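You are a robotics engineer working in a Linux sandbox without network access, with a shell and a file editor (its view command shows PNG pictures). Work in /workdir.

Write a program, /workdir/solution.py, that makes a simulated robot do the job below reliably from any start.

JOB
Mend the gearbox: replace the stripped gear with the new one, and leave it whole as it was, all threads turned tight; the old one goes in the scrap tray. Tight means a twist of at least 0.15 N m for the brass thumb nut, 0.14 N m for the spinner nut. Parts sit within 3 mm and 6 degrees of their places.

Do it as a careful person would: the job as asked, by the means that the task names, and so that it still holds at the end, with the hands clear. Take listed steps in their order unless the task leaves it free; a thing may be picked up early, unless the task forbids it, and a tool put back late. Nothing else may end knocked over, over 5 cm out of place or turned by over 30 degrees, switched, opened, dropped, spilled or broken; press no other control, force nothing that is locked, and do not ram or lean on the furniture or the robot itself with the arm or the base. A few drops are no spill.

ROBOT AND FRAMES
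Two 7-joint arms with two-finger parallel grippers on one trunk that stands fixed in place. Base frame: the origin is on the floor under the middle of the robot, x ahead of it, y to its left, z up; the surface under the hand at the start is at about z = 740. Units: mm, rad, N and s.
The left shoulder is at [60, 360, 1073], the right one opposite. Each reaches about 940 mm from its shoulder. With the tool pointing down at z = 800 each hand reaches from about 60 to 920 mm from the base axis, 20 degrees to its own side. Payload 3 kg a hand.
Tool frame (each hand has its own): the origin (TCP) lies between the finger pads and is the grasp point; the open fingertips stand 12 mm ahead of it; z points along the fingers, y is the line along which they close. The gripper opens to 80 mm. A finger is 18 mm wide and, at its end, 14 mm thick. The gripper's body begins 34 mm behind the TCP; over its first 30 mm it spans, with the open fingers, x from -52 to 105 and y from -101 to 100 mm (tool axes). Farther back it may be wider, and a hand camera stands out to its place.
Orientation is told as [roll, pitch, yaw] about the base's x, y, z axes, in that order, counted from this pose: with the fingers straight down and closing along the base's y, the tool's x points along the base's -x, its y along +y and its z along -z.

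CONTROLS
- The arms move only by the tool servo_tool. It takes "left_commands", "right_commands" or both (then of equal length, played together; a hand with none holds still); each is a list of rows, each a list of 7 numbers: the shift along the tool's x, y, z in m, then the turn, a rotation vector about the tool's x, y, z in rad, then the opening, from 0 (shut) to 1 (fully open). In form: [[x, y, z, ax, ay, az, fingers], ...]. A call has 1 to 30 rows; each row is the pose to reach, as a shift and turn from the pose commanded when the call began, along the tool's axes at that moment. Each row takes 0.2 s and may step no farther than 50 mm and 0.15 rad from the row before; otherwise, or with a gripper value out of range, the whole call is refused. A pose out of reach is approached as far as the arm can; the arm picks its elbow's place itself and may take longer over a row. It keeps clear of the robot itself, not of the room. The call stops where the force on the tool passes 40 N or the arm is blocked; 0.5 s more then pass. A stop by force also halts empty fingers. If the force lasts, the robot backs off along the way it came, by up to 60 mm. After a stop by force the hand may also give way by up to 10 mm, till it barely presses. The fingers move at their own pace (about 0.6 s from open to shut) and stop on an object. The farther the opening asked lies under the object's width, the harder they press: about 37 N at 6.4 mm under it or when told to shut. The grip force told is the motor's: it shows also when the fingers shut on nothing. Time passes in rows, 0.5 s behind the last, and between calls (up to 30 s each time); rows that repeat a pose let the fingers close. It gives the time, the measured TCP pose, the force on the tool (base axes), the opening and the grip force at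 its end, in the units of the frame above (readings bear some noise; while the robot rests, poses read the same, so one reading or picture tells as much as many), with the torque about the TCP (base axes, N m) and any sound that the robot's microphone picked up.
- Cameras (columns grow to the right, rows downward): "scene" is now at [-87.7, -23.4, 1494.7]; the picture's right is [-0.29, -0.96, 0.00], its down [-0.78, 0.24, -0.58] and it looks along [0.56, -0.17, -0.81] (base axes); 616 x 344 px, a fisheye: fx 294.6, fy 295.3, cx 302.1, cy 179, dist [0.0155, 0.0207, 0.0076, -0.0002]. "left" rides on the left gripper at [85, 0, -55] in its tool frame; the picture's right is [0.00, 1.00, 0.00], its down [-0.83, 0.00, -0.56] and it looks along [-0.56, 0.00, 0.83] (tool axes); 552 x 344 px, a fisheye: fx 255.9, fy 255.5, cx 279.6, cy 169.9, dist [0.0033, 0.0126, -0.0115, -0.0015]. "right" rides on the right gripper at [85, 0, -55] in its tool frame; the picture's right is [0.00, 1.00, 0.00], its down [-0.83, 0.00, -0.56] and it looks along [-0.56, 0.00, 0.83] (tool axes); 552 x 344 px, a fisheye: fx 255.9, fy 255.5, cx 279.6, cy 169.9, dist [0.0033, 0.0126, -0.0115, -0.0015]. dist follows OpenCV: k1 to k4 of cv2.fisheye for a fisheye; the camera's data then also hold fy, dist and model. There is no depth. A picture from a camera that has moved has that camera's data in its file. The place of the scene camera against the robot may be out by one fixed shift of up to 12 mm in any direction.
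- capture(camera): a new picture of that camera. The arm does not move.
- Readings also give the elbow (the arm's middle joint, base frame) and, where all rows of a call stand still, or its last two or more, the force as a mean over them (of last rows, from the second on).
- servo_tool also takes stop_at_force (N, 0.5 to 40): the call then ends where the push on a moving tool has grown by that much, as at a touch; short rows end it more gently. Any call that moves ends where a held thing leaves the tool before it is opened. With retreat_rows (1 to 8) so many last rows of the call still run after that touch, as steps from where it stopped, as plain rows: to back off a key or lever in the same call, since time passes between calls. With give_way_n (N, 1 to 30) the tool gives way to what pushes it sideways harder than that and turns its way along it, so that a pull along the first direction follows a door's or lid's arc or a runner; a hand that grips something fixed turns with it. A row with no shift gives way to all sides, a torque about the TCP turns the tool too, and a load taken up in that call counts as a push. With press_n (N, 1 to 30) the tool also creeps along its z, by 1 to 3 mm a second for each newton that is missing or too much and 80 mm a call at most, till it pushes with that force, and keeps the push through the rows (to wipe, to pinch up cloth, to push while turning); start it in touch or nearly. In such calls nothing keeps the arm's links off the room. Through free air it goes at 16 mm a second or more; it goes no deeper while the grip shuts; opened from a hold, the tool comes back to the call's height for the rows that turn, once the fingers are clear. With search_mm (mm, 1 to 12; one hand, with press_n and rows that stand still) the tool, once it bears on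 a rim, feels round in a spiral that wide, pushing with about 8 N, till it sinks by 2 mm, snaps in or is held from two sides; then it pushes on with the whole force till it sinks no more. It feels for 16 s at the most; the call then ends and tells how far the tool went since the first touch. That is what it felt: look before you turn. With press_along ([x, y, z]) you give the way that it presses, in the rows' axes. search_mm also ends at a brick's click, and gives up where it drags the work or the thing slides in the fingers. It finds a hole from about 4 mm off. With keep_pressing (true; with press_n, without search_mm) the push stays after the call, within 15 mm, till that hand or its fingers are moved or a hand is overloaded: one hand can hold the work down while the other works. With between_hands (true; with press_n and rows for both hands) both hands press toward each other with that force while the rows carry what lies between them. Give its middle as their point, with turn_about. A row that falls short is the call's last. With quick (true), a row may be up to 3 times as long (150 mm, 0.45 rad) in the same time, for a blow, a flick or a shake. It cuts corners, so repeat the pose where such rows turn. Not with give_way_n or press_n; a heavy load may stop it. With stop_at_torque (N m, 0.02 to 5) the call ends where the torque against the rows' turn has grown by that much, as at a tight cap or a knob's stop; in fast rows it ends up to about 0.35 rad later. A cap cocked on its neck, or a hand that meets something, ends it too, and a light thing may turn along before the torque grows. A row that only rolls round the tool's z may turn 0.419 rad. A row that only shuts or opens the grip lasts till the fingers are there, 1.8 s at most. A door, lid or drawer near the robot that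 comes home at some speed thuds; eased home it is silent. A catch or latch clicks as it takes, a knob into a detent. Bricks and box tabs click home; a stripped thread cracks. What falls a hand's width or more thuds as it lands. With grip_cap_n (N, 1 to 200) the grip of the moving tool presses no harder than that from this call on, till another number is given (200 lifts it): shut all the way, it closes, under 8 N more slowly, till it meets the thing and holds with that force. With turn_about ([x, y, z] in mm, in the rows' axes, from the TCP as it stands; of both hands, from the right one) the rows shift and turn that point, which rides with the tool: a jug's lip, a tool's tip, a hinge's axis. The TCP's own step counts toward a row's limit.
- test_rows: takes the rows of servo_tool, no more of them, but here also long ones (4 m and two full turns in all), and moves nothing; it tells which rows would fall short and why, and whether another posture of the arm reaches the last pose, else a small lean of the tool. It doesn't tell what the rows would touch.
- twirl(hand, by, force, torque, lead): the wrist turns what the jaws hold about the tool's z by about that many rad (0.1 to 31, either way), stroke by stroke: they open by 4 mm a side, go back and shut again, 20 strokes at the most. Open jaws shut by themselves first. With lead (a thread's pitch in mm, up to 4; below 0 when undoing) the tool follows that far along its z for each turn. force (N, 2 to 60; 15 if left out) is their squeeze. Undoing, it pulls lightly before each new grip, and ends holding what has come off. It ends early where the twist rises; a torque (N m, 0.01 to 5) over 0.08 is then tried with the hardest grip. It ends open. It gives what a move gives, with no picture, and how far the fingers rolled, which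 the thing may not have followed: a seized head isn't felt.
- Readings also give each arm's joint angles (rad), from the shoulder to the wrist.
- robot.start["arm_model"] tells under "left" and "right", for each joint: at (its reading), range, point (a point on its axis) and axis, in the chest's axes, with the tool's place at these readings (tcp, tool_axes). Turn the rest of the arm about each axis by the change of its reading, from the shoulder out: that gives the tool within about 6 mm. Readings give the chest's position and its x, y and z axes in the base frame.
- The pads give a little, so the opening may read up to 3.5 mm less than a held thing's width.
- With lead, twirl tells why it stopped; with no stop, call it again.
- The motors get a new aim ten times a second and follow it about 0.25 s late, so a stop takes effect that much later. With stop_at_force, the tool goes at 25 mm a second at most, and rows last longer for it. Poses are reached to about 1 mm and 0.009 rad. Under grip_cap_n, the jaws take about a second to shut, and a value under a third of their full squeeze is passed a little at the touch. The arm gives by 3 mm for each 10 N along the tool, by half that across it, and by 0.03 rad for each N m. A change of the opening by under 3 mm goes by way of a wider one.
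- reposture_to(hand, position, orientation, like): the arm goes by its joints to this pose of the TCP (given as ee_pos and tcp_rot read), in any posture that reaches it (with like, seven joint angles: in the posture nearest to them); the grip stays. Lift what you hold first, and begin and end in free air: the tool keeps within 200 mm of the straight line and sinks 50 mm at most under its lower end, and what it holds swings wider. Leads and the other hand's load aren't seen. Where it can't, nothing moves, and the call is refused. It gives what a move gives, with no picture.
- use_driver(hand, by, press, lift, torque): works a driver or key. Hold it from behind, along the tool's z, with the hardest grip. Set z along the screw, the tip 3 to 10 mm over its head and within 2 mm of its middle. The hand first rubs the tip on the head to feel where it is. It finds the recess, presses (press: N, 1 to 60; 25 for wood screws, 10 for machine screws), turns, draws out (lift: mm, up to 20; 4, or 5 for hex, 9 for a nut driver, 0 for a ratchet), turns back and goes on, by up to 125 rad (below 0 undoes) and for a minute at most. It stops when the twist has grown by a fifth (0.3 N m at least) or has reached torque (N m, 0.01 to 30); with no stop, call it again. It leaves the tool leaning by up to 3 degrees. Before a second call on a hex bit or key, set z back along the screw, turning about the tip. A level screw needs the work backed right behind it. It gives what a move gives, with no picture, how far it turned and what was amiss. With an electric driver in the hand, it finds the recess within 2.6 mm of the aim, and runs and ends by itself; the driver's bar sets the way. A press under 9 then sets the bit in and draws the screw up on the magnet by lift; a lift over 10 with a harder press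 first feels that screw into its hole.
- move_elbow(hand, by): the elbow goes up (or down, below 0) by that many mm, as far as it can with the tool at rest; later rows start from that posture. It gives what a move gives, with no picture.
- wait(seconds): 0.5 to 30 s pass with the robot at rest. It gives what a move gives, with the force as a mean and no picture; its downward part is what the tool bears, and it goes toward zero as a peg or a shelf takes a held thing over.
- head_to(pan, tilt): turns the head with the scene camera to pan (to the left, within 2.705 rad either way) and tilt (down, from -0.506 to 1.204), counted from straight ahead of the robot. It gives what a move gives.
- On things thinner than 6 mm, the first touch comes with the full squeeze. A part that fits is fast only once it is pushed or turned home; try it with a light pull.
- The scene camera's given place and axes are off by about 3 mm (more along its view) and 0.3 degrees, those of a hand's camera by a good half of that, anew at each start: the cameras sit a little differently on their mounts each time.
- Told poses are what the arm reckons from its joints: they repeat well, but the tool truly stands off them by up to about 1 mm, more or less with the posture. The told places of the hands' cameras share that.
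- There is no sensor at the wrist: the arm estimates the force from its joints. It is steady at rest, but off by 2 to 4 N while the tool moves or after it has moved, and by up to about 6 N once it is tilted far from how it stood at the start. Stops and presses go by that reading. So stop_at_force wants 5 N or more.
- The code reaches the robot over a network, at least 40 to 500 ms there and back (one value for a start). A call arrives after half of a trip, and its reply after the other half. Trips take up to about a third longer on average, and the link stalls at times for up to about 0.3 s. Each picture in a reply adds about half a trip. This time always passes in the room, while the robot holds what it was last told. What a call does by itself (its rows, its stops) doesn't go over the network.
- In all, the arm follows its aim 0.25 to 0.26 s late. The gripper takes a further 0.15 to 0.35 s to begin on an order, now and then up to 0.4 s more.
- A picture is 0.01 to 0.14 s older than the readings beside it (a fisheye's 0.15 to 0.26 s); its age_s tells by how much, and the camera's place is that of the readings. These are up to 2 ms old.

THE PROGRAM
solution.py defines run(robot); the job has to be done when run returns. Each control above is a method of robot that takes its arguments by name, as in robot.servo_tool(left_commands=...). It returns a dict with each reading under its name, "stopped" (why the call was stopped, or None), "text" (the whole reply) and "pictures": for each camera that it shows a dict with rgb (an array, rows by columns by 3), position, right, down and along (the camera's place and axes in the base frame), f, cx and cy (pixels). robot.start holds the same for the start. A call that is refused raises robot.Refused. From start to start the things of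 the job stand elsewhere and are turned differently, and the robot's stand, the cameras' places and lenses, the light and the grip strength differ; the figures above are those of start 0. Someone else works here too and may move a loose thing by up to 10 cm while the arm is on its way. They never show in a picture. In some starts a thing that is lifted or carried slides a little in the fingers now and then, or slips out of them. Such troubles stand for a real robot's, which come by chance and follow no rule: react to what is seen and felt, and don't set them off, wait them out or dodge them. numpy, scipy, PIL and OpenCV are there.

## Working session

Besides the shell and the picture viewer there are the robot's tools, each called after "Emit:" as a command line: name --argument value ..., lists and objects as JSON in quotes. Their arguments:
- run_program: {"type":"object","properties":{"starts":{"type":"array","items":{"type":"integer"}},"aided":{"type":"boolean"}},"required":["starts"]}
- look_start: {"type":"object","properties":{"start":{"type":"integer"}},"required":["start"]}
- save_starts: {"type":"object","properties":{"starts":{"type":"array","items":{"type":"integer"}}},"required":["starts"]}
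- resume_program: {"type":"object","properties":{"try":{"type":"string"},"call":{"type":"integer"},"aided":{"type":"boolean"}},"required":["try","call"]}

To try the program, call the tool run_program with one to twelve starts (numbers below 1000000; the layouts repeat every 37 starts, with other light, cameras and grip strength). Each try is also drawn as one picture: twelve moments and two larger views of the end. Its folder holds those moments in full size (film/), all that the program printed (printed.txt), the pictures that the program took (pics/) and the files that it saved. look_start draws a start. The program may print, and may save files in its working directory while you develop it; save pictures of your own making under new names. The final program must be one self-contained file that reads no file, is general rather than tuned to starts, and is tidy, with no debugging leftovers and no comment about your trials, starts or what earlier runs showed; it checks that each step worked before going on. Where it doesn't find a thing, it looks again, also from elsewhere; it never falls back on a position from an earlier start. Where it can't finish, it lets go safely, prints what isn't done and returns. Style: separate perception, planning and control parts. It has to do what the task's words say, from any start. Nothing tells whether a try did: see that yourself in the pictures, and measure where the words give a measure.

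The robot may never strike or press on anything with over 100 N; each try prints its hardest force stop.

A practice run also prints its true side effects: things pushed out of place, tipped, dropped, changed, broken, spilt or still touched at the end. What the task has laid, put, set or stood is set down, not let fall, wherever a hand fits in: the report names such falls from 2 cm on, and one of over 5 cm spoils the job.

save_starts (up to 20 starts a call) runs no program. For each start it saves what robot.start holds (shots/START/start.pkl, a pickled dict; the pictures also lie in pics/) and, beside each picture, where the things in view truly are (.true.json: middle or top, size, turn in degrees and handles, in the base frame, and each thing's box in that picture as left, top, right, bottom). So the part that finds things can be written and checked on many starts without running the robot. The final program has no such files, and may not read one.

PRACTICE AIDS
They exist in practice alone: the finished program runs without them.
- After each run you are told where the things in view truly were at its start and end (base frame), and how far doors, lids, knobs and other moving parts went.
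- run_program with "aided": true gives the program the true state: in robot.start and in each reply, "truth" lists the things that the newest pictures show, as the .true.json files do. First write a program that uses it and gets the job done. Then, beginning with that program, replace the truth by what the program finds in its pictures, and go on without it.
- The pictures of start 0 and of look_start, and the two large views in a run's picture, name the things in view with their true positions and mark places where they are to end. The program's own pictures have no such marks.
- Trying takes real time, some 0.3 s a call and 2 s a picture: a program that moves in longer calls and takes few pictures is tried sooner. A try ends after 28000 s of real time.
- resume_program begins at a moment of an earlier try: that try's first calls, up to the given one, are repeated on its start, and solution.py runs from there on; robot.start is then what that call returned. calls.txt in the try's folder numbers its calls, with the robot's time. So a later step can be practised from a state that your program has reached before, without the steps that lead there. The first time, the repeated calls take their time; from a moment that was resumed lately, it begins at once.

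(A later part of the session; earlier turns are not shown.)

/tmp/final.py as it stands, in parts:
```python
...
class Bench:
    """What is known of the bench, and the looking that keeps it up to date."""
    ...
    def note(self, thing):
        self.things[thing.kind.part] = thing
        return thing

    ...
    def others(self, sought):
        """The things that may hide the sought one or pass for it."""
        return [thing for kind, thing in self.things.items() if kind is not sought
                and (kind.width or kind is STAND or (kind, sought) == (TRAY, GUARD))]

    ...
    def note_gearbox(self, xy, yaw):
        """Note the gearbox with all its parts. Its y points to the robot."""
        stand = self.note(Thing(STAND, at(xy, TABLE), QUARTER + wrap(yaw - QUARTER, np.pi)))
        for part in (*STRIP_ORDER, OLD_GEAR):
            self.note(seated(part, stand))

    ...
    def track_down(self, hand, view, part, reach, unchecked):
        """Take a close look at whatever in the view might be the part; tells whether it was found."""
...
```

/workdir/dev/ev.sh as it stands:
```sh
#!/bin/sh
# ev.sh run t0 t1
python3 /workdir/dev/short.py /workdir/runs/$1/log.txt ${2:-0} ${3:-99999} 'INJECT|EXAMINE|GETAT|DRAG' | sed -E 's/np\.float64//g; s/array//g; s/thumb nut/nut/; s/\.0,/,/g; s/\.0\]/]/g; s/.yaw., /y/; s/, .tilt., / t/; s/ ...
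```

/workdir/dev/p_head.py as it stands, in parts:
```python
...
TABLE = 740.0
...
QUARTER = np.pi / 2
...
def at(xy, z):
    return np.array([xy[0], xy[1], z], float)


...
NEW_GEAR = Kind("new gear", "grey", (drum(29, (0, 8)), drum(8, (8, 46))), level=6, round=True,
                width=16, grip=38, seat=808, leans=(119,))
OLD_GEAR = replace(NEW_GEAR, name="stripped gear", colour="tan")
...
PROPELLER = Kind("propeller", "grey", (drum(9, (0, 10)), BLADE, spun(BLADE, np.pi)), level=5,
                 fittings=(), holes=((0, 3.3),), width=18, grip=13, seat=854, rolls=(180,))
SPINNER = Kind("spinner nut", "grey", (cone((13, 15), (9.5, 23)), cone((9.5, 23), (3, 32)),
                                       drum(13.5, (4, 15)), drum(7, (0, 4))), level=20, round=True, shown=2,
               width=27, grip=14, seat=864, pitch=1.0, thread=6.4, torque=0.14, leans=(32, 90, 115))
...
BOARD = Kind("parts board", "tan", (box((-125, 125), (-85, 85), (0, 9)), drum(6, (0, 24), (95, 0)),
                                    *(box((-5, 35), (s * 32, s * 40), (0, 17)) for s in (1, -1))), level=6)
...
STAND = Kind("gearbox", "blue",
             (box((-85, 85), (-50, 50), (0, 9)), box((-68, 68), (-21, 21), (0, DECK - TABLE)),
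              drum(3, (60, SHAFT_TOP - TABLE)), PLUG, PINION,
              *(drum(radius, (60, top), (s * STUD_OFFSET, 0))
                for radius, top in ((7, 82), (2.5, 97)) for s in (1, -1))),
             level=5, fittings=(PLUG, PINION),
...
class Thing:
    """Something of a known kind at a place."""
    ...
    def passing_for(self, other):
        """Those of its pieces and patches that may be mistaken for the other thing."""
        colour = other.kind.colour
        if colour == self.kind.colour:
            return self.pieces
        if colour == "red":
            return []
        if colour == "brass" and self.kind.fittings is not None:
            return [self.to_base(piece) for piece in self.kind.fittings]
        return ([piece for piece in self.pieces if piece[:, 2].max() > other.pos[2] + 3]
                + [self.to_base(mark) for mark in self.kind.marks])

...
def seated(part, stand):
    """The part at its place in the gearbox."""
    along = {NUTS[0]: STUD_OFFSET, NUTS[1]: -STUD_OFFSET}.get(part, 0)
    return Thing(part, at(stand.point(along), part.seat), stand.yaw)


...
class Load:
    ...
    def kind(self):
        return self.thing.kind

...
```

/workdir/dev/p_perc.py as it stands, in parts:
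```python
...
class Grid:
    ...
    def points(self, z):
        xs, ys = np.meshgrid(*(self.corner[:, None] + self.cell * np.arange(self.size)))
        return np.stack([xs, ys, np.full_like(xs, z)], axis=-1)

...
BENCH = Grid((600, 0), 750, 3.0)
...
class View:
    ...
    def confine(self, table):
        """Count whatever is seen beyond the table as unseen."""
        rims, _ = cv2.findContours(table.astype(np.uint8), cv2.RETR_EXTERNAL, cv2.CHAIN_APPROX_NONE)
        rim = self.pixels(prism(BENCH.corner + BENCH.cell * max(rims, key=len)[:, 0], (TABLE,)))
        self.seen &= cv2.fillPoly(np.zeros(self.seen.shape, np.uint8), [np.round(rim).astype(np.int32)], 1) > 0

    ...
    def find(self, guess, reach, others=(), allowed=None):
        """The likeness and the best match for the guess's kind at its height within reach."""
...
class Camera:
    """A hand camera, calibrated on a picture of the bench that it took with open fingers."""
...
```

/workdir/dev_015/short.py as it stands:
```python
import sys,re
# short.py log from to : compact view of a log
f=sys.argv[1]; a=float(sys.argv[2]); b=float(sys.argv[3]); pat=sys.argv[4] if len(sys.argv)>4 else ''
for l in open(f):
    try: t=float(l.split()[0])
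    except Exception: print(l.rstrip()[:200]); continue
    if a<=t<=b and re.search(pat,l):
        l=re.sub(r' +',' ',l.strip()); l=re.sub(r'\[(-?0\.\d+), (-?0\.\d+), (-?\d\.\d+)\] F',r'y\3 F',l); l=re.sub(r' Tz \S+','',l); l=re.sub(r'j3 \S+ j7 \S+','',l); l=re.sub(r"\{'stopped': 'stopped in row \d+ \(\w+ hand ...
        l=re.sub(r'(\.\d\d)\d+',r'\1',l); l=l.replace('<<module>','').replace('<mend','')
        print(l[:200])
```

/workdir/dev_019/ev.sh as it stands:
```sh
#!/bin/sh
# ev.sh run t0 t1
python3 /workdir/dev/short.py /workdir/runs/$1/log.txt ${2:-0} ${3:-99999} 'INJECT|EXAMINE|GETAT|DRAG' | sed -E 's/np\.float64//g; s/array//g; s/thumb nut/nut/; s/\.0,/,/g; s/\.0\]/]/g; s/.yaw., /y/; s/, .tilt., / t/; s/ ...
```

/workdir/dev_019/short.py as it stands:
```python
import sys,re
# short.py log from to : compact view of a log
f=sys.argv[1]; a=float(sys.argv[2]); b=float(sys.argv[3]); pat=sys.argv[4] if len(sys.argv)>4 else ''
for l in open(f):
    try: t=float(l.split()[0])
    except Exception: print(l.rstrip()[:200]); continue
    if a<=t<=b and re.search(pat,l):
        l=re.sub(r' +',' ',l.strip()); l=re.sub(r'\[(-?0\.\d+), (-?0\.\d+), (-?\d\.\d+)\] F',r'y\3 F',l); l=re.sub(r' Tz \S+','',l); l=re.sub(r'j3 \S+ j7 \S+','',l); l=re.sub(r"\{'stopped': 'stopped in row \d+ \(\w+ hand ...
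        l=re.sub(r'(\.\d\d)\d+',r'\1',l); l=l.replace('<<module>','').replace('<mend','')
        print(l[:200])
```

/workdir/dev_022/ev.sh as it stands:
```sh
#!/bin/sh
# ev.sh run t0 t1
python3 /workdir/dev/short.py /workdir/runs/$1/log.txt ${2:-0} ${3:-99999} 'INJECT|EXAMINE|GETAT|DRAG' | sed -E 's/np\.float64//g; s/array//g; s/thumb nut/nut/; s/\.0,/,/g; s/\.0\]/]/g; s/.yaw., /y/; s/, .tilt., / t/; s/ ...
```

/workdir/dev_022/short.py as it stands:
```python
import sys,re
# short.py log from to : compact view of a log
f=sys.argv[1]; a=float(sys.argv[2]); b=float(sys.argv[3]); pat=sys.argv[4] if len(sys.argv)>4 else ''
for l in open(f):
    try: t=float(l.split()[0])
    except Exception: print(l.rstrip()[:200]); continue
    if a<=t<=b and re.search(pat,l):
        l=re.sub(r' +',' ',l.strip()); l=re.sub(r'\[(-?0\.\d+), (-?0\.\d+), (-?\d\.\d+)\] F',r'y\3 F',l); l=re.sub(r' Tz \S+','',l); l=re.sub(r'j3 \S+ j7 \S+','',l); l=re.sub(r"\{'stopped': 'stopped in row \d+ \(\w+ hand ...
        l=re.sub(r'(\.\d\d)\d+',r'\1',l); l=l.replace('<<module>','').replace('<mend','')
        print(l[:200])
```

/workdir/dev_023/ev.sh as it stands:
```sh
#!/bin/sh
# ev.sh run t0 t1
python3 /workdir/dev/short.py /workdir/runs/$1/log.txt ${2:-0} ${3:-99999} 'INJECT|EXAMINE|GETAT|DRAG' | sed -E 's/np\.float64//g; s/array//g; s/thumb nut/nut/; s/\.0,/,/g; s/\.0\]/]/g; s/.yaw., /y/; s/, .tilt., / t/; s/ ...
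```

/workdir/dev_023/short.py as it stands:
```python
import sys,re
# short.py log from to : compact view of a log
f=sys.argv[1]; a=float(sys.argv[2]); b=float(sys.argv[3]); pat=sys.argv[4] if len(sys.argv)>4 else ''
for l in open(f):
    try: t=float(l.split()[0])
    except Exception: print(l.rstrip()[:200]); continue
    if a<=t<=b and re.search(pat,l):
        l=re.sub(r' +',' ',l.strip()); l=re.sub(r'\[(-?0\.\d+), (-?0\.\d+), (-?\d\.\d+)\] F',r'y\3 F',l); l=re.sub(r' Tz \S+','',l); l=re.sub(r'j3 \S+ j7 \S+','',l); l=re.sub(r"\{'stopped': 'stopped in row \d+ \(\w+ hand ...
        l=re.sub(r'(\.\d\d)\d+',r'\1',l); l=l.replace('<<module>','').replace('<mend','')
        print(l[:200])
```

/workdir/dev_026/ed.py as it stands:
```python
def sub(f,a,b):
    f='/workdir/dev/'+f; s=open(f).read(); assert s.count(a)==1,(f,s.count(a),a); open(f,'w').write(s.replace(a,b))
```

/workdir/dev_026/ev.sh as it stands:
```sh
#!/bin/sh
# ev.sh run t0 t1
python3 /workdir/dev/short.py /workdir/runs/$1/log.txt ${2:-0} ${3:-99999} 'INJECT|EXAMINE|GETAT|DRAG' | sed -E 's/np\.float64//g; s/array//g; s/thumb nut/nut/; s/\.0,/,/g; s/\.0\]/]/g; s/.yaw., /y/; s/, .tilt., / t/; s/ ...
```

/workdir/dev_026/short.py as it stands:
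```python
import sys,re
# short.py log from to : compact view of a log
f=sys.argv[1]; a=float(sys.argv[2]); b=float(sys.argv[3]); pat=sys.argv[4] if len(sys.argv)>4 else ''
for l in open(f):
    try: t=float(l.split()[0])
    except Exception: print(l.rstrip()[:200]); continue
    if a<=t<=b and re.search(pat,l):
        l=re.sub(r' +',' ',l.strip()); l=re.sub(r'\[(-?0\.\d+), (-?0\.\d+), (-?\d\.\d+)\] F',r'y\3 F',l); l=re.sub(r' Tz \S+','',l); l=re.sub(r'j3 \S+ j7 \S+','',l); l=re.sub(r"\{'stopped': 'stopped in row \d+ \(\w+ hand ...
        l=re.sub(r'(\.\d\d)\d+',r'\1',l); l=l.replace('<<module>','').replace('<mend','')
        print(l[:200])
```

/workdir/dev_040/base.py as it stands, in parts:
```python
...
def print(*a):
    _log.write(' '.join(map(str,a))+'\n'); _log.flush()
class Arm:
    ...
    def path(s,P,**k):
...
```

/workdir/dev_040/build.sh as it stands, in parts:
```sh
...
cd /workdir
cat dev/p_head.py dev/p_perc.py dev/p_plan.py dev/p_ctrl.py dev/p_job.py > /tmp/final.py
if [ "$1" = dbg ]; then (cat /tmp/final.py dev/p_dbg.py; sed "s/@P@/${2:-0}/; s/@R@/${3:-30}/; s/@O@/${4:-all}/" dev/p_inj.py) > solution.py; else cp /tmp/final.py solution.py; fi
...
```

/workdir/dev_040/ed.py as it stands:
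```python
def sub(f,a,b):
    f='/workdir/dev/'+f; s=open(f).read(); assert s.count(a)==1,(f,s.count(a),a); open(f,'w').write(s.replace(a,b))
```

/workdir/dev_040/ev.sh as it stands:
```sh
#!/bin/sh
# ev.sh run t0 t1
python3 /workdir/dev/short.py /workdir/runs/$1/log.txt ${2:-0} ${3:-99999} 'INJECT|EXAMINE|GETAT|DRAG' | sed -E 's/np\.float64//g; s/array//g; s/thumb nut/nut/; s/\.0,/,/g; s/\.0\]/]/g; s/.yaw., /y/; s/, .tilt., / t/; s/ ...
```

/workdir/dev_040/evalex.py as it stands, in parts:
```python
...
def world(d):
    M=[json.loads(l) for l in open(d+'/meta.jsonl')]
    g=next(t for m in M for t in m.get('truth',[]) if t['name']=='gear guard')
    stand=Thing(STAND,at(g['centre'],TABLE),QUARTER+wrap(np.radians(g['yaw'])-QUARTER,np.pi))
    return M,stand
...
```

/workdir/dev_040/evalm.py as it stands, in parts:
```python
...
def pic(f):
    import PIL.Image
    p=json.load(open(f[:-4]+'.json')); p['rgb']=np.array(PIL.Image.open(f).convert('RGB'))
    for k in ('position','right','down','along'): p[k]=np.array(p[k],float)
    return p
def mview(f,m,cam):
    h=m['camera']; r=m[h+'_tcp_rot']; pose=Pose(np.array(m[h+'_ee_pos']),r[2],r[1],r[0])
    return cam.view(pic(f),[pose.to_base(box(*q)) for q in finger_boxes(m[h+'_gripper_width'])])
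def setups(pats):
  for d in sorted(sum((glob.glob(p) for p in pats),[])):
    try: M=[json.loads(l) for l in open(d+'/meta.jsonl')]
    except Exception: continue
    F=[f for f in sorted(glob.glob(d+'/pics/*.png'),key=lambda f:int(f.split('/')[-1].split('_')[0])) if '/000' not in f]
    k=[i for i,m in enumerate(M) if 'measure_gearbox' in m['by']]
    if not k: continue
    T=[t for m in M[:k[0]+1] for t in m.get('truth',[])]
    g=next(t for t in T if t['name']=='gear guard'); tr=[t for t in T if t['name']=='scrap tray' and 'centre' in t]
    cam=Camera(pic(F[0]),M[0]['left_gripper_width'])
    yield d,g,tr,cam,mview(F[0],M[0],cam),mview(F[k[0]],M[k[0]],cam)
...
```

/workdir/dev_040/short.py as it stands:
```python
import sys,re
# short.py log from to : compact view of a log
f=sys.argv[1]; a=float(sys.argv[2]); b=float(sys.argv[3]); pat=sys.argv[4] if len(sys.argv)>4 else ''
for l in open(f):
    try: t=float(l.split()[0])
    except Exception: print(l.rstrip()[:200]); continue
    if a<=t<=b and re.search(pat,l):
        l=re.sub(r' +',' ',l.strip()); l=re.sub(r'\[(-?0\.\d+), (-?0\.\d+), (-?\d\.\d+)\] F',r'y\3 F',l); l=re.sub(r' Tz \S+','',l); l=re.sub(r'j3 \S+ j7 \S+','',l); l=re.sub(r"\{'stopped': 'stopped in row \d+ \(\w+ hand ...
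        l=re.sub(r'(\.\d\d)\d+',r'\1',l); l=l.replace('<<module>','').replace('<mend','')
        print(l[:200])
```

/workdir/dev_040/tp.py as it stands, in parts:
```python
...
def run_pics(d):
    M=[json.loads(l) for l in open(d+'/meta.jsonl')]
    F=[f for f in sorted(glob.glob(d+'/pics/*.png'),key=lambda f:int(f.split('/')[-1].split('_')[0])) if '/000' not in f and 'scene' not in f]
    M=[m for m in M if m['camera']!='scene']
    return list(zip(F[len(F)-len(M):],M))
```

View /tmp/a.png

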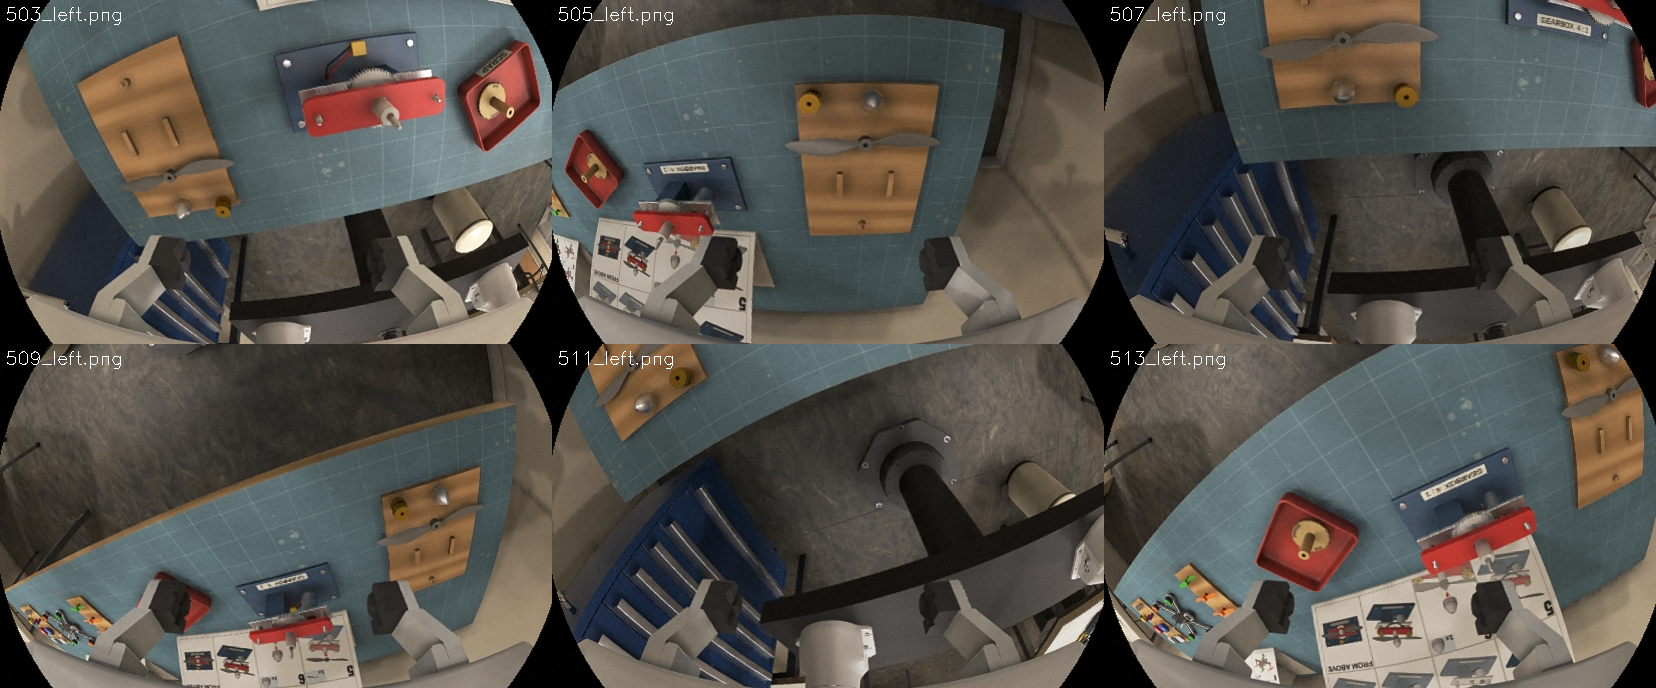

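View /tmp/b.png

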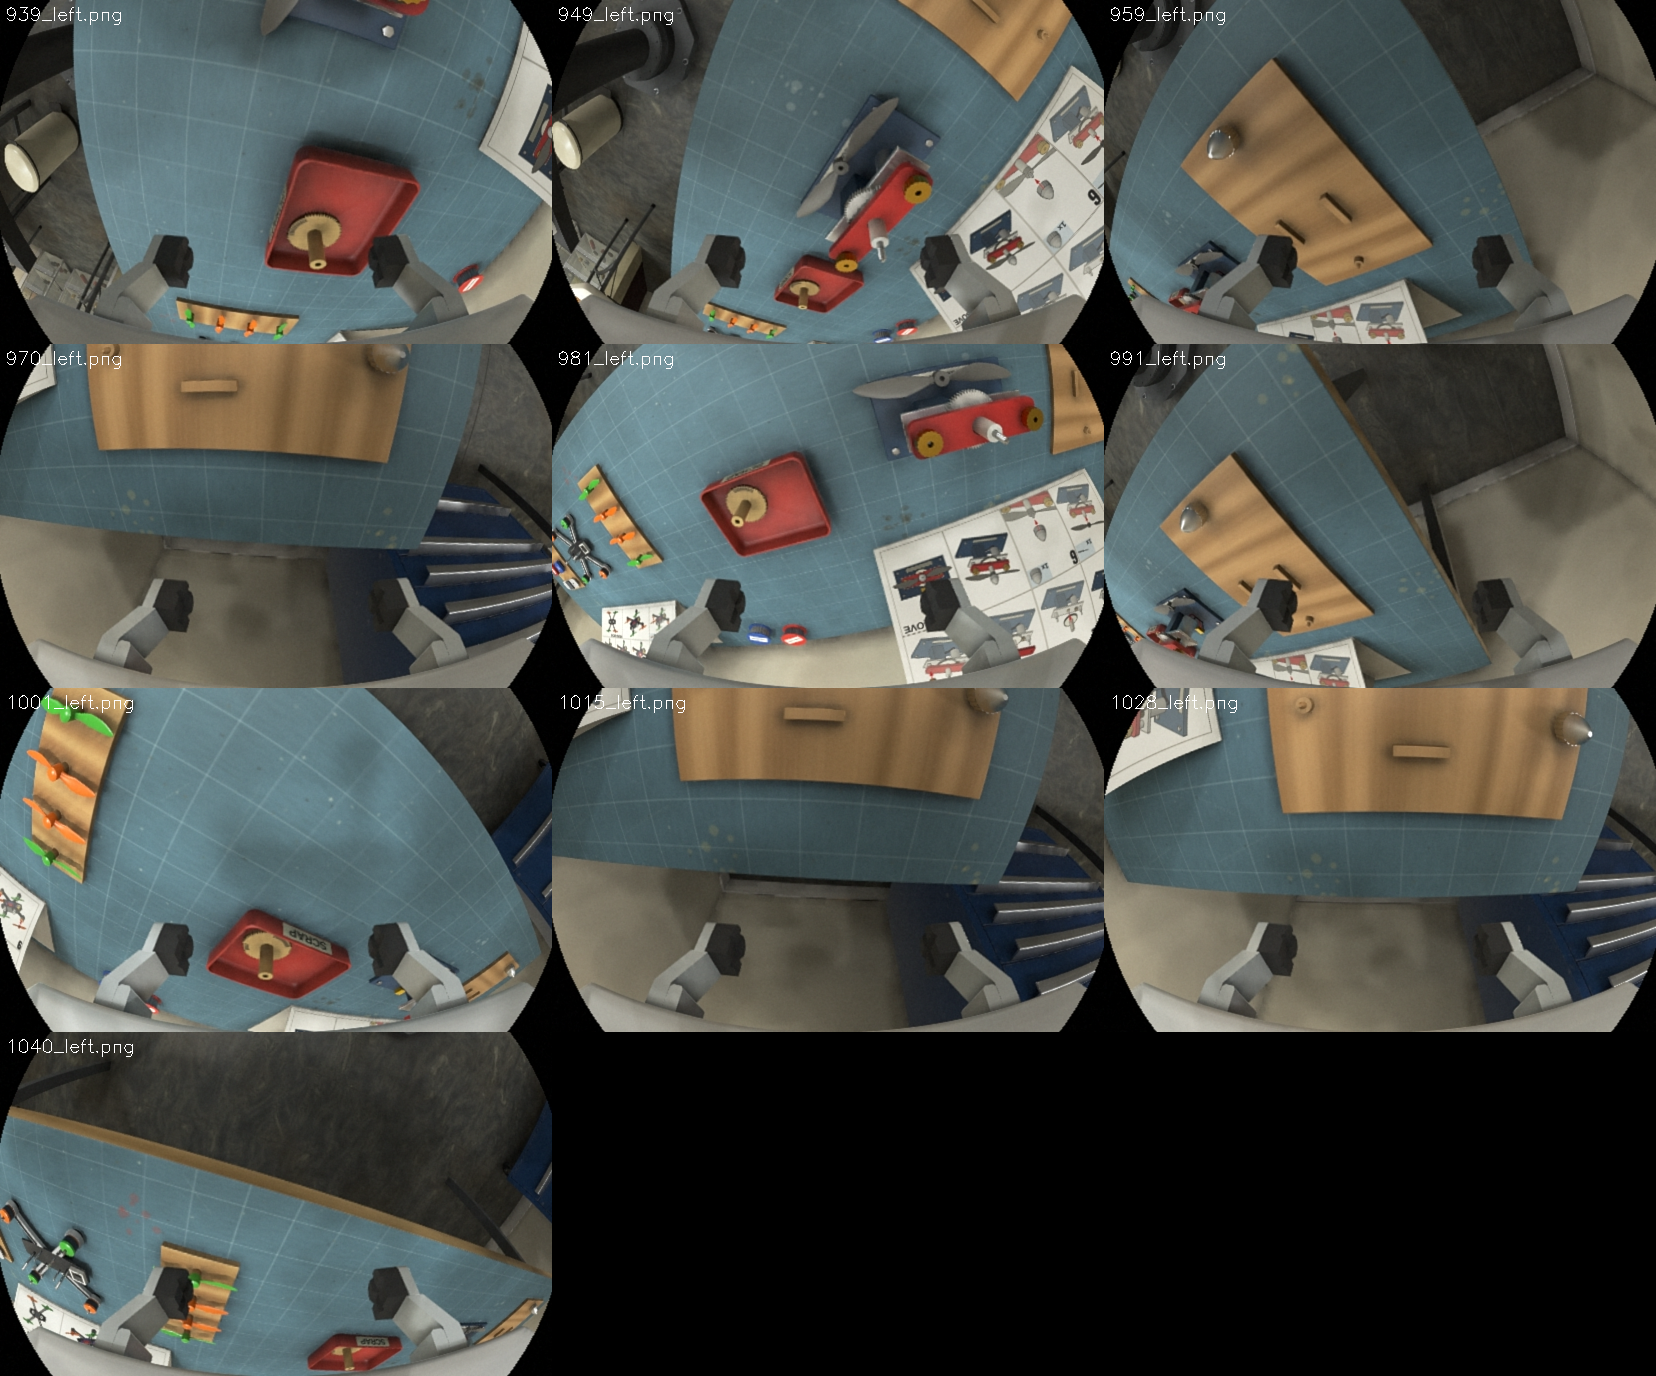

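```bash
cd /workdir && python3 dev/short.py runs/043_start70/log.txt 1850 2100 | cut -c1-190 | grep -v 'capture\|examine'
```

```text
1850.0 EXAMINE second thumb nut [674.06 353.16 747. ] True [674.06 352.56 749. ] yaw 18 lean 0 slope 0 TRUE ([674.0, 353.0, 756.0], 'yaw', 38.0, 'tilt', 0)
1850.0 GETAT second thumb nut [674.06 352.56 749. ] lean 0 side 1 pitch 0 turn 0
1853.2 #869 travel<look<pick_up l [684.5 354.6 927.9] y-3.01 F [-2.2, 0.0, 0.3] w 79.4 g0 
1857.5 #870 travel<look<pick_up l [689.8 339.5 928.4] y-0.70 F [-2.4, 0.4, 1.0] w 79.4 g0 
1859.1 #871 travel<look<pick_up l [689.4 339.9 864.4] y-0.71 F [-1.8, -0.1, 0.9] w 79.4 g0 
1861.5 #873 pick_up<take<fit l [673.1 353.4 863.6] y-0.71 F [-2.4, 0.3, 0.5] w 37.2 g0 
1863.1 #874 pick_up<take<fit l [673.8 353.3 796.3] y-0.71 F [-2.2, -0.3, 1.9] w 37.2 g0 
1865.3 #875 feel_down<pick_up<take l [672.4 353.5 766.7] y-0.71 F [-1.3, 0.0, 1.9] w 37.2 g0 
1866.5 #876 feel_down<pick_up<take l [672.4 353.5 764.3] y-0.71 F [-2.5, 0.8, 1.3] w 37.2 g0 
1867.9 #877 grip<pick_up<take l [672.4 353.5 764.2] y-0.71 F [-1.4, 0.2, 1.7] w 21.6 g44  {nut [ 0.6 -1.5 -8.2] y37 t0}
1871.3 #878 grip<pick_up<take l [672.7 353.8 764.3] y-2.28 F [-2.6, 0.0, 1.8] w 21.6 g44  {nut [-0.7 -0.8 -8.3] y36 t0}
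1874.8 #879 carry<start_thread<attach l [663.2 147.4 805.2] y-1.69 F [-1.6, 0.2, 0.2] w 0.0 g34  STOP the held thing left the tool; 
1876.6 #880 check_load<carry<start_thread l [663.8 148.7 805. ] y-1.69 F [-2.4, 0.2, 0.2] w 0.0 g34 
1878.0 #881 release<check_load<carry l [663.7 148.7 805. ] y-1.69 F [-2.1, -0.3, 0.0] w 37.0 g0 
1878.0 MISHAP the second thumb nut has left the fingers
1880.0 #882 travel<close_on<unscrew l [664.4 148.8 927.9] y-1.69 F [-1.7, 0.7, 0.2] w 37.0 g0 
1881.9 #883 travel<close_on<unscrew l [800.7 94. 927.3] y-1.76 F [-1.0, 0.6, 0.7] w 37.0 g0 
1883.4 #884 travel<close_on<unscrew l [800.5 94.3 873.8] y-1.77 F [-1.7, 0.9, 1.7] w 37.0 g0 
1885.4 #885 feel_down<close_on<unscrew l [800.7 94.6 848.2] y-1.77 F [-1.4, 0.8, 2.4] w 37.0 g0 
1886.6 #886 feel_down<close_on<unscrew l [800.7 94.5 844.5] y-1.77 F [-2.1, -0.3, 2.3] w 37.0 g0 
1888.0 #887 grip<close_on<unscrew l [800.4 94.5 844.5] y-1.77 F [-3.9, 1.4, 1.3] w 4.6 g44 
1889.4 #888 grip<close_on<unscrew l [800.4 94.5 844.5] y-1.77 F [-4.3, 1.3, 0.9] w 4.6 g44 
1890.8 #889 release<grip<close_on l [800.4 94.5 844.4] y-1.77 F [-2.0, -0.5, 0.9] w 37.4 g0 
1890.8 MISHAP the fingers did not close on the second thumb nut
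1892.3 #890 travel<look<locate l [799.7 93.7 927. ] y-1.77 F [-2.3, 0.0, 0.2] w 37.4 g0 
1895.6 #891 travel<look<locate l [664.7 148.8 928.3] y-0.33 F [-1.7, -0.4, 0.3] w 80.0 g0 
1917.8 EXAMINE second thumb nut [607.6 140.15 747. ] True [610. 138.95 740. ] yaw 52 lean 180 slope 0 astray TRUE ([610.0, 140.0, 747.0], 'yaw', -46.0, 'tilt', 180)
1917.8 GETAT second thumb nut [610. 138.95 740. ] lean 180 side 1 pitch 52 turn 0
1920.9 #904 travel<free_place<take l [617.7 137.8 927.8] y2.90 F [-2.0, -0.1, 0.3] w 80.0 g0 
1926.3 #905 travel<free_place<take l [675. 90.1 927.7] y-0.40 F [-2.2, 1.6, 0.2] w 80.0 g0 
1930.4 #907 travel<pick_up<take l [612.9 135.3 928. ] y-0.90 F [-1.1, -0.2, 0.4] w 36.8 g0 
1931.6 #908 travel<pick_up<take l [614.2 134.5 928.2] y-0.90 F [-1.1, -0.8, 0.2] w 36.8 g0 
1933.8 #909 travel<pick_up<take l [612.9 135.4 787.7] y-0.90 F [-1.3, 0.7, 0.0] w 36.8 g0 
1935.9 #910 feel_down<pick_up<take l [613.5 134.6 759.6] y-0.90 F [-0.5, -0.6, 0.7] w 36.8 g0 
1937.1 #911 feel_down<pick_up<take l [613.3 134.6 755.7] y-0.90 F [-2.3, -0.3, 1.9] w 36.8 g0 
1938.5 #912 grip<pick_up<take l [613.3 134.6 755.8] y-0.90 F [-2.4, -0.3, 0.9] w 21.5 g44  {nut [-3.3 4.4 -8.8] y-46 t180}
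1943.8 #913 carry<hover<set_down l [675.1 89.8 810. ] y-0.41 F [-2.7, 1.7, -0.5] w 21.4 g44  {nut [ 7.9 -3.8 -6. ] y42 t93}
1946.4 #914 feel_down<lower<set_down l [674.8 90.3 768.9] y-0.41 F [-2.7, 0.6, 1.1] w 21.4 g44  {nut [ 8.2 -3.3 -5.9] y41 t93}
1948.8 #915 feel_down<lower<set_down l [675.6 90.1 757.9] y-0.41 F [-2.1, 1.6, 1.4] w 21.4 g44  {nut [ 8.4 -3.1 -5.9] y43 t93} STOP the force on the tool changed 
1949.8 #916 feel_down<lower<set_down l [675.2 89.7 757.8] y-0.41 F [-3.2, 0.4, 4.8] w 21.4 g44  {nut [ 7.8 -3.7 -5.8] y42 t93}
1950.7 #917 feel_down<lower<set_down l [674.7 90.6 757.9] y-0.41 F [-1.7, 1.6, 0.5] w 21.4 g44  {nut [ 8.3 -3.6 -5.9] y40 t93}
1952.2 #918 release<lower<set_down l [674.7 90.7 757.9] y-0.41 F [-1.8, 2.0, -0.3] w 37.4 g0 
1954.2 #919 travel<look<locate l [675.2 90.2 927.4] y-0.41 F [-1.2, 0.9, -0.5] w 37.4 g0 
1956.8 #920 travel<look<locate l [674.4 90.5 928.2] y-0.41 F [-1.9, -1.1, 0.7] w 80.0 g0 
1958.1 #921 travel<look<locate l [675.5 89.5 927.8] y-0.41 F [-2.2, 1.4, 1.0] w 80.0 g0 
1980.0 EXAMINE second thumb nut [681.9 94.16 747. ] True [687.9 91.76 740. ] yaw 332 lean 90 slope 0 astray TRUE ([685.0, 94.0, 752.0], 'yaw', 66.0, 'tilt', 90)
1980.0 GETAT second thumb nut [687.9 91.76 740. ] lean 90 side -1 pitch 0 turn 180
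1982.8 #934 travel<use<take l [692.3 91.7 928.2] y2.87 F [-1.4, -0.3, 0.3] w 80.0 g0 
1988.9 #935 travel<use<take l [ 619. 520.1 1012.6] y0.00 F [-1.4, -0.9, 0.3] w 80.0 g0 
1993.2 #936 travel<free_place<take r [675.5 89.2 927.3] y0.62 F [-1.3, 0.8, -0.2] w 79.7 g0 
1997.8 #938 travel<pick_up<take r [688.8 92.1 927.5] y2.65 F [-1.8, 0.6, 0.2] w 37.3 g0 
1999.8 #939 travel<pick_up<take r [687.8 92.4 797.6] y2.65 F [-1.3, 1.0, 0.9] w 37.3 g0 
2002.4 #940 feel_down<pick_up<take r [687.5 91.7 760.8] y2.65 F [-1.0, 0.9, 1.5] w 37.3 g0 
2003.7 #941 feel_down<pick_up<take r [687.4 91.6 757.5] y2.65 F [-0.9, 1.1, 1.5] w 37.3 g0 
2005.0 #942 grip<pick_up<take r [687.4 91.5 757.4] y2.65 F [-0.8, 0.9, 1.4] w 21.5 g44  {nut [-2.4 1.5 -6.4] y65 t90}
2007.3 #943 carry<hover<set_down r [625.6 49.8 806.4] y2.65 F [-1.3, 0.6, 0.3] w 0.0 g31  STOP the held thing left the tool; 
2009.2 #944 check_load<carry<hover l [ 618.8 520. 1012.7] y0.0 F [-1.3, 0.3, 0.7] w 80.0 g0 
2010.7 #945 release<check_load<carry r [627.1 50.8 805.9] y2.66 F [-0.6, 0.9, 0.2] w 37.0 g0 
2010.7 MISHAP the second thumb nut has left the fingers
2012.5 #946 travel<use<nearest_hand r [626. 50.3 927. ] y2.65 F [-1.2, 1.6, 0.2] w 37.0 g0 
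2017.6 #947 travel<use<nearest_hand r [ 619.4 -518.8 1012.1] y-0.00 F [-0.1, 1.6, -0.3] w 37.0 g0 
2021.2 #948 travel<look<locate l [624.4 50. 928.6] y-0.50 F [-2.4, 1.0, 0.9] w 80.0 g0 
2043.2 EXAMINE second thumb nut [649.54 102.84 747. ] True [654.94 103.44 740. ] yaw 494 lean 90 slope 0 astray TRUE ([657.0, 103.0, 752.0], 'yaw', 50.0, 'tilt', 90)
2043.2 GETAT second thumb nut [654.94 103.44 740. ] lean 90 side 1 pitch -35 turn 180
2046.1 #961 travel<free_place<take l [660. 100.9 927.1] y2.87 F [-2.8, 0.4, -0.2] w 80.0 g0 
2051.6 #962 travel<free_place<take l [675.3 89.5 928.5] y-0.41 F [-2.0, 0.5, 0.3] w 80.0 g0 
2054.8 #964 travel<pick_up<take l [651. 106. 928.2] y-0.79 F [-1.3, 1.1, 0.1] w 37.2 g0 
2056.0 #965 travel<pick_up<take l [652.9 106.6 928.2] y-0.80 F [-2.0, 0.4, 0.1] w 37.2 g0 
2058.1 #966 travel<pick_up<take l [652.4 105.8 797. ] y-0.80 F [-1.4, 1.5, -0.3] w 37.2 g0 
2060.6 #967 feel_down<pick_up<take l [651.9 106.4 760.4] y-0.79 F [-1.9, -0.2, 2.0] w 37.2 g0 
2061.9 #968 feel_down<pick_up<take l [652. 106.4 757.7] y-0.79 F [-1.3, 1.1, 0.3] w 37.2 g0 
2063.3 #969 grip<pick_up<take l [651.9 106.4 757.7] y-0.79 F [-0.9, 0.7, 0.9] w 21.4 g44  {nut [ 4.1 -4.4 -6.7] y45 t89}
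2065.5 #970 carry<hover<set_down l [628.2 112.5 807.4] y-0.87 F [-1.1, 0.6, 0.7] w 0.0 g33  STOP the held thing left the tool; 
2067.3 #971 check_load<carry<hover l [628.9 115.1 805.9] y-0.86 F [-2.5, 0.4, 0.3] w 0.0 g32  {'heard': 'thud, thud, thud, thud'}
2068.7 #972 release<check_load<carry l [628.9 115.1 806. ] y-0.86 F [-2.7, 0.2, 0.2] w 37.0 g0 
2068.7 MISHAP the second thumb nut has left the fingers
2070.5 #973 travel<look<locate l [628.3 115.4 926.9] y-0.86 F [-2.0, 0.0, -0.9] w 37.0 g0 
2073.1 #974 travel<look<locate l [629.3 116.7 926.9] y-0.4 F [-1.8, -0.2, 0.8] w 79.4 g0 
2074.3 #975 travel<look<locate l [628.3 115.5 928.2] y-0.40 F [-1.5, 0.2, -0.2] w 79.4 g0 
2077.3 #977 travel<look<locate l [628.8 115.9 927.7] y-1.98 F [-1.9, 0.1, 0.6] w 79.4 g0 
2081.6 #979 travel<look<locate l [768.9 115.1 976.9] y-0.33 F [-2.7, 0.3, -0.4] w 79.4 g0 
2085.8 #981 travel<look<locate l [769.6 114.8 976.9] y2.79 F [-2.0, 0.4, 0.6] w 79.4 g0 
2093.1 #983 travel<look<locate l [628. 254.3 978. ] y-0.17 F [-1.0, 0.0, 0.9] w 79.4 g0 
2097.4 #985 travel<look<locate l [628.9 255.4 977.8] y2.95 F [-1.6, 1.4, 0.0] w 79.4 g0 
```

```bash
cd /workdir && sh dev/ev.sh 043_start64 1200 1750; for s in 68 74; do grep -h "limit" runs/043_start$s/log.txt | cut -c1-220; done; grep -B6 -A3 "fell short" runs/043_start67/log.txt | cut -c1-200
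```

```text
1240.9 GETAT second nut [673.1 455.7 749. ] lean 0 side 1 pitch 0 turn 0
1259.9 INJECT second nut [665.0 249.8 806. ] ['carry', 'start_thread']
1313.6 EXAMINE second nut [662.4 250.7 747. ] True [665.4 250.1 740. ] yaw 265 lean 0 slope 0 TRUE ([665, 250, 747], y-128 t0)
1313.6 GETAT second nut [665.4 250.1 740. ] lean 0 side 1 pitch 0 turn 0
1467.4 GETAT propeller [739.5 515.4 749. ] lean 0 side 1 pitch 0 turn 0
1481.8 INJECT propeller [665.0 249.8 852. ] ['carry', 'slide_on']
1535.1 EXAMINE propeller [683.3 250.9 747. ] True [681.1 248.2 740. ] yaw -90 lean 0 slope 0 TRUE ([680, 248, 745], y-91 t0)
1560.9 DRAG Pose(pos=([681.1 , 248.2, 762. ]), yaw=4.4e-16, pitch=(0.0), roll=0.0) [641.1 248.2 762. ]
1591.4 EXAMINE propeller [641.1 250.8 747. ] True [642.2 248.9 740. ] yaw -90 lean 0 slope 0 TRUE ([641, 248, 745], y-91 t0)
1591.4 GETAT propeller [642.2 248.9 740. ] lean 0 side 1 pitch 0 turn 0
1610.4 INJECT propeller [745.8 250.3 896.8 ] ['carry', 'slide_on']
1668.8 EXAMINE propeller [1034.8 98.3 747. ] False TRUE ([764, 248, 753], y-96 t0)
1698.5 EXAMINE propeller [759.1 221.6 747. ] False TRUE ([764, 248, 753], y-96 t0)
1726.1 EXAMINE propeller [1104.7 90.8 747. ] False TRUE ([764, 248, 753], y-96 t0)
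  169.5 #75 drag<slide<get_at l [617.7 277.8 779. ] [-0.003, 0.0, 0.002] F [-1.9, 0.3, 1.3] Tz -0.05 w 4.8 g0 j3 -0.1 j7 0.1  {'stopped': 'stopped in row 25 (left hand): the force on the tool passed its limit at 40 N (th
  202.0 #89 drag<slide<get_at l [641.3 199.1 761.7] [-0.005, 0.0, 0.002] F [-1.1, 1.1, -0.6] Tz 0.08 w 4.2 g0 j3 0.1 j7 0.3  {'stopped': 'stopped in row 28 (left hand): the force on the tool passed its limit at 40 N (the
  256.2 #110 travel<drag<slide l [722.3 309.3 788.9] [0.0, -0.176, -0.002] F [-0.4, 2.1, 0.0] Tz -0.13 w 3.9 g0 j3 -0.0 j7 0.1  
  259.8 #111 feel_down<drag<slide l [722.2 309.6 763.4] [0.0, -0.174, -0.002] F [0.5, 1.2, 1.9] Tz -0.28 w 3.9 g0 j3 -0.0 j7 0.1  {'stopped': 'stopped in row 14 (left hand): the force on the tool chan
  260.8 #112 feel_down<drag<slide l [721.6 309.5 763.3] [0.0, -0.176, -0.002] F [0.4, 1.4, 4.5] Tz -0.34 w 3.9 g0 j3 -0.0 j7 0.1  
  261.8 #113 feel_down<drag<slide l [721.6 309.5 763.5] [0.0, -0.174, -0.002] F [0.1, 0.8, 0.7] Tz -0.34 w 3.9 g0 j3 -0.0 j7 0.1  
  268.3 #114 drag<slide<get_at l [657.1 309.5 753.5] [0.0, -0.188, -0.002] F [8.5, 1.9, 12.3] Tz -0.14 w 3.9 g0 j3 -0.0 j7 0.1  
  269.5 #115 drag<slide<get_at l [651.2 309.5 756.5] [0.0, -0.176, -0.002] F [0.3, 0.7, 0.5] Tz -0.09 w 3.9 g0 j3 -0.0 j7 0.1  
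  269.5 MISHAP the left hand was stopped: it fell short
  271.6 #116 travel<look<locate l [651.5 308.9 928.3] [0.0, -0.174, -0.002] F [-0.3, 2.3, -1.0] Tz -0.13 w 3.9 g0 j3 -0.0 j7 0.1  
  276.0 #117 travel<look<locate l [651.6 308.7 928.4] [0.002, 0.0, -1.576] F [-0.7, 1.8, 0.1] Tz -0.16 w 80.0 g0 j3 0.2 j7 -1.4  
  277.5 #118 travel<look<locate l [723.7 309.7 928.3] [-0.002, -0.002, -1.572] F [1.0, 2.2, -0.1] Tz -0.1 w 80.0 g0 j3 0.2 j7 -1.4  
```

```bash
cd /workdir && cat > /tmp/r64.py <<'E'
import sys; sys.path.insert(0,'/workdir/dev')
from evalex import *
from evalm import mview
d='runs/043_start64'
M,stand=world(d); RP=run_pics(d)
cam=Camera(pic(RP[0][0]),RP[0][1]['left_gripper_width'])
b=Bench([]); P=BENCH.points(0); b.table=(P[...,0]>575)&(P[...,0]<940)&(P[...,1]<660)&(P[...,1]>-200)
b.note_gearbox((800,250),QUARTER)
for k in (SPINNER,PROPELLER,OLD_GEAR): del b.things[k]
b.note(seated(NEW_GEAR,b.things[STAND]))
b.note(Thing(BOARD,at((780,515),TABLE),0)); b.note(Thing(SPINNER,at((677,516),749))); b.note(Thing(PROPELLER,at((746,250),TABLE),QUARTER))
def ex(hand,guess,terrain): print('   examine',guess.pos,round(np.degrees(guess.yaw))); return False
b.examine=ex
for f,m in RP:
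    if m['time']>1620 and m['time']<1900 and 'examine' not in m['by']:
        v=mview(f,m,cam); v.confine(b.table); print(f[-12:],m['time'],'%.2f'%v.find(Thing(PROPELLER,at((764,248),747),QUARTER),10,b.others(PROPELLER))[0])
        b.track_down(None,v,PROPELLER,260,b.table.copy())
E
python3 /tmp/r64.py; python3 dev/evalex.py runs/043_start64 | grep propeller | cut -c1-170 | sed -n '1,40p' | grep real
python3 - <<'E'
import sys; sys.path.insert(0,'/workdir/dev')
from ed import sub
sub('p_head.py','''for mark in self.kind.marks])''','''for mark in self.kind.marks if other.kind.round])''')
E
echo AFTER; python3 /tmp/r64.py;  python3 dev/evalex.py runs/043_start64 | grep propeller | cut -c1-170
```

```text
740_left.png 1636.5 0.67
   examine [585.98 243.93 747.  ] 88
   examine [587.57 115.19 747.  ] 89
756_left.png 1675.0 0.74
   examine [759.12 221.82 747.  ] 86
   examine [801.3  -18.69 747.  ] 90
770_left.png 1704.4 0.73
784_left.png 1734.2 0.00
   examine [590.87 286.53 747.  ] 88
   examine [591.74  28.   747.  ] 88
   examine [590.   414.55 747.  ] 90
838_left.png 1861.0 0.67
ok   043_start64 0 propeller real was True 0 | lk 0.98 lean 1 err [ 1.   0.6 -2.1] dyaw 1 | true [686.0, 321.0, 745.0] 0 1s
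ok   043_start64 1 propeller real was True 0 | lk 0.99 lean 0 err [ 1.4 -0.3 -2.2] dyaw 1 | true [647.0, 321.0, 745.0] 0 1s
ok   043_start64 8 propeller real was True 0 | lk 0.99 lean 0 err [ 1.1  0.2 -2.7] dyaw 1 | true [680.0, 248.0, 745.0] 0 1s
ok   043_start64 9 propeller real was True 0 | lk 0.99 lean 0 err [ 1.1  0.8 -2.3] dyaw 1 | true [641.0, 248.0, 745.0] 0 1s
ok   043_start64 11 propeller real was False None | lk 0.68 lean 0 err [ 0.5 -0.1 -1.8] dyaw 1 | true [764.0, 248.0, 753.0] 0 1s
BAD  043_start64 26 propeller real was False None | lk 0.00 lean 180 err [ 33.9 -10.5  81.9] dyaw 30 | true [764.0, 248.0, 753.0] 0 2s
AFTER
740_left.png 1636.5 0.98
   examine [762.49 248.51 747.  ] 85
   examine [585.98 243.93 747.  ] 88
   examine [587.57 115.19 747.  ] 89
   examine [781.17 320.42 854.  ] 82
   examine [782.67 241.   811.  ] 94
756_left.png 1675.0 0.96
   examine [762.   246.94 747.  ] 86
   examine [750.08 274.08 811.  ] 86
   examine [801.3  -18.69 747.  ] 90
770_left.png 1704.4 0.98
   examine [762.62 247.69 747.  ] 86
   examine [783.63 184.63 830.  ] 105
   examine [775.08 195.   854.  ] 98
784_left.png 1734.2 0.00
   examine [590.87 286.53 747.  ] 88
   examine [591.74  28.   747.  ] 88
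   examine [590.   414.55 747.  ] 90
838_left.png 1861.0 0.99
   examine [762.21 247.47 747.  ] 86
   examine [770.97 236.95 830.  ] 106
ok   043_start64 0 propeller real was True 0 | lk 0.98 lean 1 err [ 1.   0.6 -2.1] dyaw 1 | true [686.0, 321.0, 745.0] 0 1s
ok   043_start64 1 propeller real was True 0 | lk 0.99 lean 0 err [ 1.4 -0.3 -2.2] dyaw 1 | true [647.0, 321.0, 745.0] 0 1s
ok   043_start64 8 propeller real was True 0 | lk 0.99 lean 0 err [ 1.1  0.2 -2.7] dyaw 1 | true [680.0, 248.0, 745.0] 0 1s
ok   043_start64 9 propeller real was True 0 | lk 0.99 lean 0 err [ 1.1  0.8 -2.3] dyaw 1 | true [641.0, 248.0, 745.0] 0 1s
ok   043_start64 10 propeller false was False None | lk 0.00 lean 0 err [ 252.3 -162.2   13. ] dyaw 14 | true [764.0, 248.0, 753.0] 0 1s
ok   043_start64 11 propeller real was False None | lk 0.96 lean 0 err [-0.6 -0.4 -1.9] dyaw 1 | true [764.0, 248.0, 753.0] 0 1s
ok   043_start64 12 propeller false was False None | lk 0.00 lean 0 err [ 342.3 -192.2   -8. ] dyaw -15 | true [764.0, 248.0, 753.0] 0 1s
ok   043_start64 13 propeller false was False None | lk 0.14 lean 2 err [120.2 430.    7.6] dyaw 30 | true [764.0, 248.0, 753.0] 0 1s
ok   043_start64 14 propeller false was False None | lk 0.19 lean 180 err [-218.  -394.6   -2.3] dyaw 9 | true [764.0, 248.0, 753.0] 0 1s
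ok   043_start64 15 propeller false was False None | lk 0.00 lean 0 err [256.3 316.   -8. ] dyaw -5 | true [764.0, 248.0, 753.0] 0 1s
ok   043_start64 16 propeller false was False None | lk 0.34 lean 180 err [-209.3   32.2    4. ] dyaw 9 | true [764.0, 248.0, 753.0] 0 1s
ok   043_start64 17 propeller false was False None | lk 0.00 lean 0 err [ 348.  -226.7   -8. ] dyaw -15 | true [764.0, 248.0, 753.0] 0 1s
ok   043_start64 18 propeller false was False None | lk 0.00 lean 0 err [ 162.6 -277.1   -8. ] dyaw -9 | true [764.0, 248.0, 753.0] 0 1s
ok   043_start64 19 propeller false was False None | lk 0.29 lean 200 err [19.5 -5.8 25.8] dyaw -11 | true [764.0, 248.0, 753.0] 0 2s
ok   043_start64 20 propeller false was False None | lk 0.19 lean 0 err [-216.8 -253.6   -1.1] dyaw 3 | true [764.0, 248.0, 753.0] 0 1s
ok   043_start64 21 propeller false was False None | lk 0.17 lean 181 err [-213.7  148.3    0.1] dyaw 10 | true [764.0, 248.0, 753.0] 0 1s
ok   043_start64 22 propeller false was False None | lk 0.18 lean 0 err [-214.5 -114.1    0.1] dyaw 3 | true [764.0, 248.0, 753.0] 0 1s
ok   043_start64 23 propeller false was False None | lk 0.00 lean 187 err [36.7  9.4 59.7] dyaw -4 | true [764.0, 248.0, 753.0] 0 2s
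ok   043_start64 24 propeller false was False None | lk 0.00 lean 0 err [ 214.3 -117.    -8. ] dyaw 4 | true [764.0, 248.0, 753.0] 0 1s
ok   043_start64 25 propeller false was False None | lk 0.18 lean 16 err [  46.  -266.1  -19.7] dyaw 10 | true [764.0, 248.0, 753.0] 0 1s
BAD  043_start64 26 propeller real was False None | lk 0.75 lean 1 err [-12.1  -1.2  23.1] dyaw 2 | true [764.0, 248.0, 753.0] 0 2s
ok   043_start64 27 propeller false was False None | lk 0.18 lean 200 err [ 55.3 397.1   7.7] dyaw -2 | true [764.0, 248.0, 753.0] 0 1s
ok   043_start64 28 propeller false was False None | lk 0.13 lean 200 err [-13.  469.1  20.6] dyaw -22 | true [764.0, 248.0, 753.0] 0 1s
ok   043_start64 29 propeller false was False None | lk 0.12 lean 20 err [ 44.1 468.6  21.9] dyaw 30 | true [764.0, 248.0, 753.0] 0 1s
ok   043_start64 30 propeller false was False None | lk 0.00 lean 0 err [ 327.3 -608.2   -8. ] dyaw -15 | true [764.0, 248.0, 753.0] 0 1s
ok   043_start64 31 propeller false was False None | lk 0.01 lean 20 err [ 25.  490.9  15.1] dyaw 30 | true [764.0, 248.0, 753.0] 0 1s
ok   043_start64 32 propeller false was False None | lk 0.18 lean 2 err [126.5 428.   -1.5] dyaw 30 | true [764.0, 248.0, 753.0] 0 1s
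ok   043_start64 33 propeller false was False None | lk 0.29 lean 188 err [  22.9 -730.5   17.9] dyaw -19 | true [764.0, 248.0, 753.0] 0 1s
```

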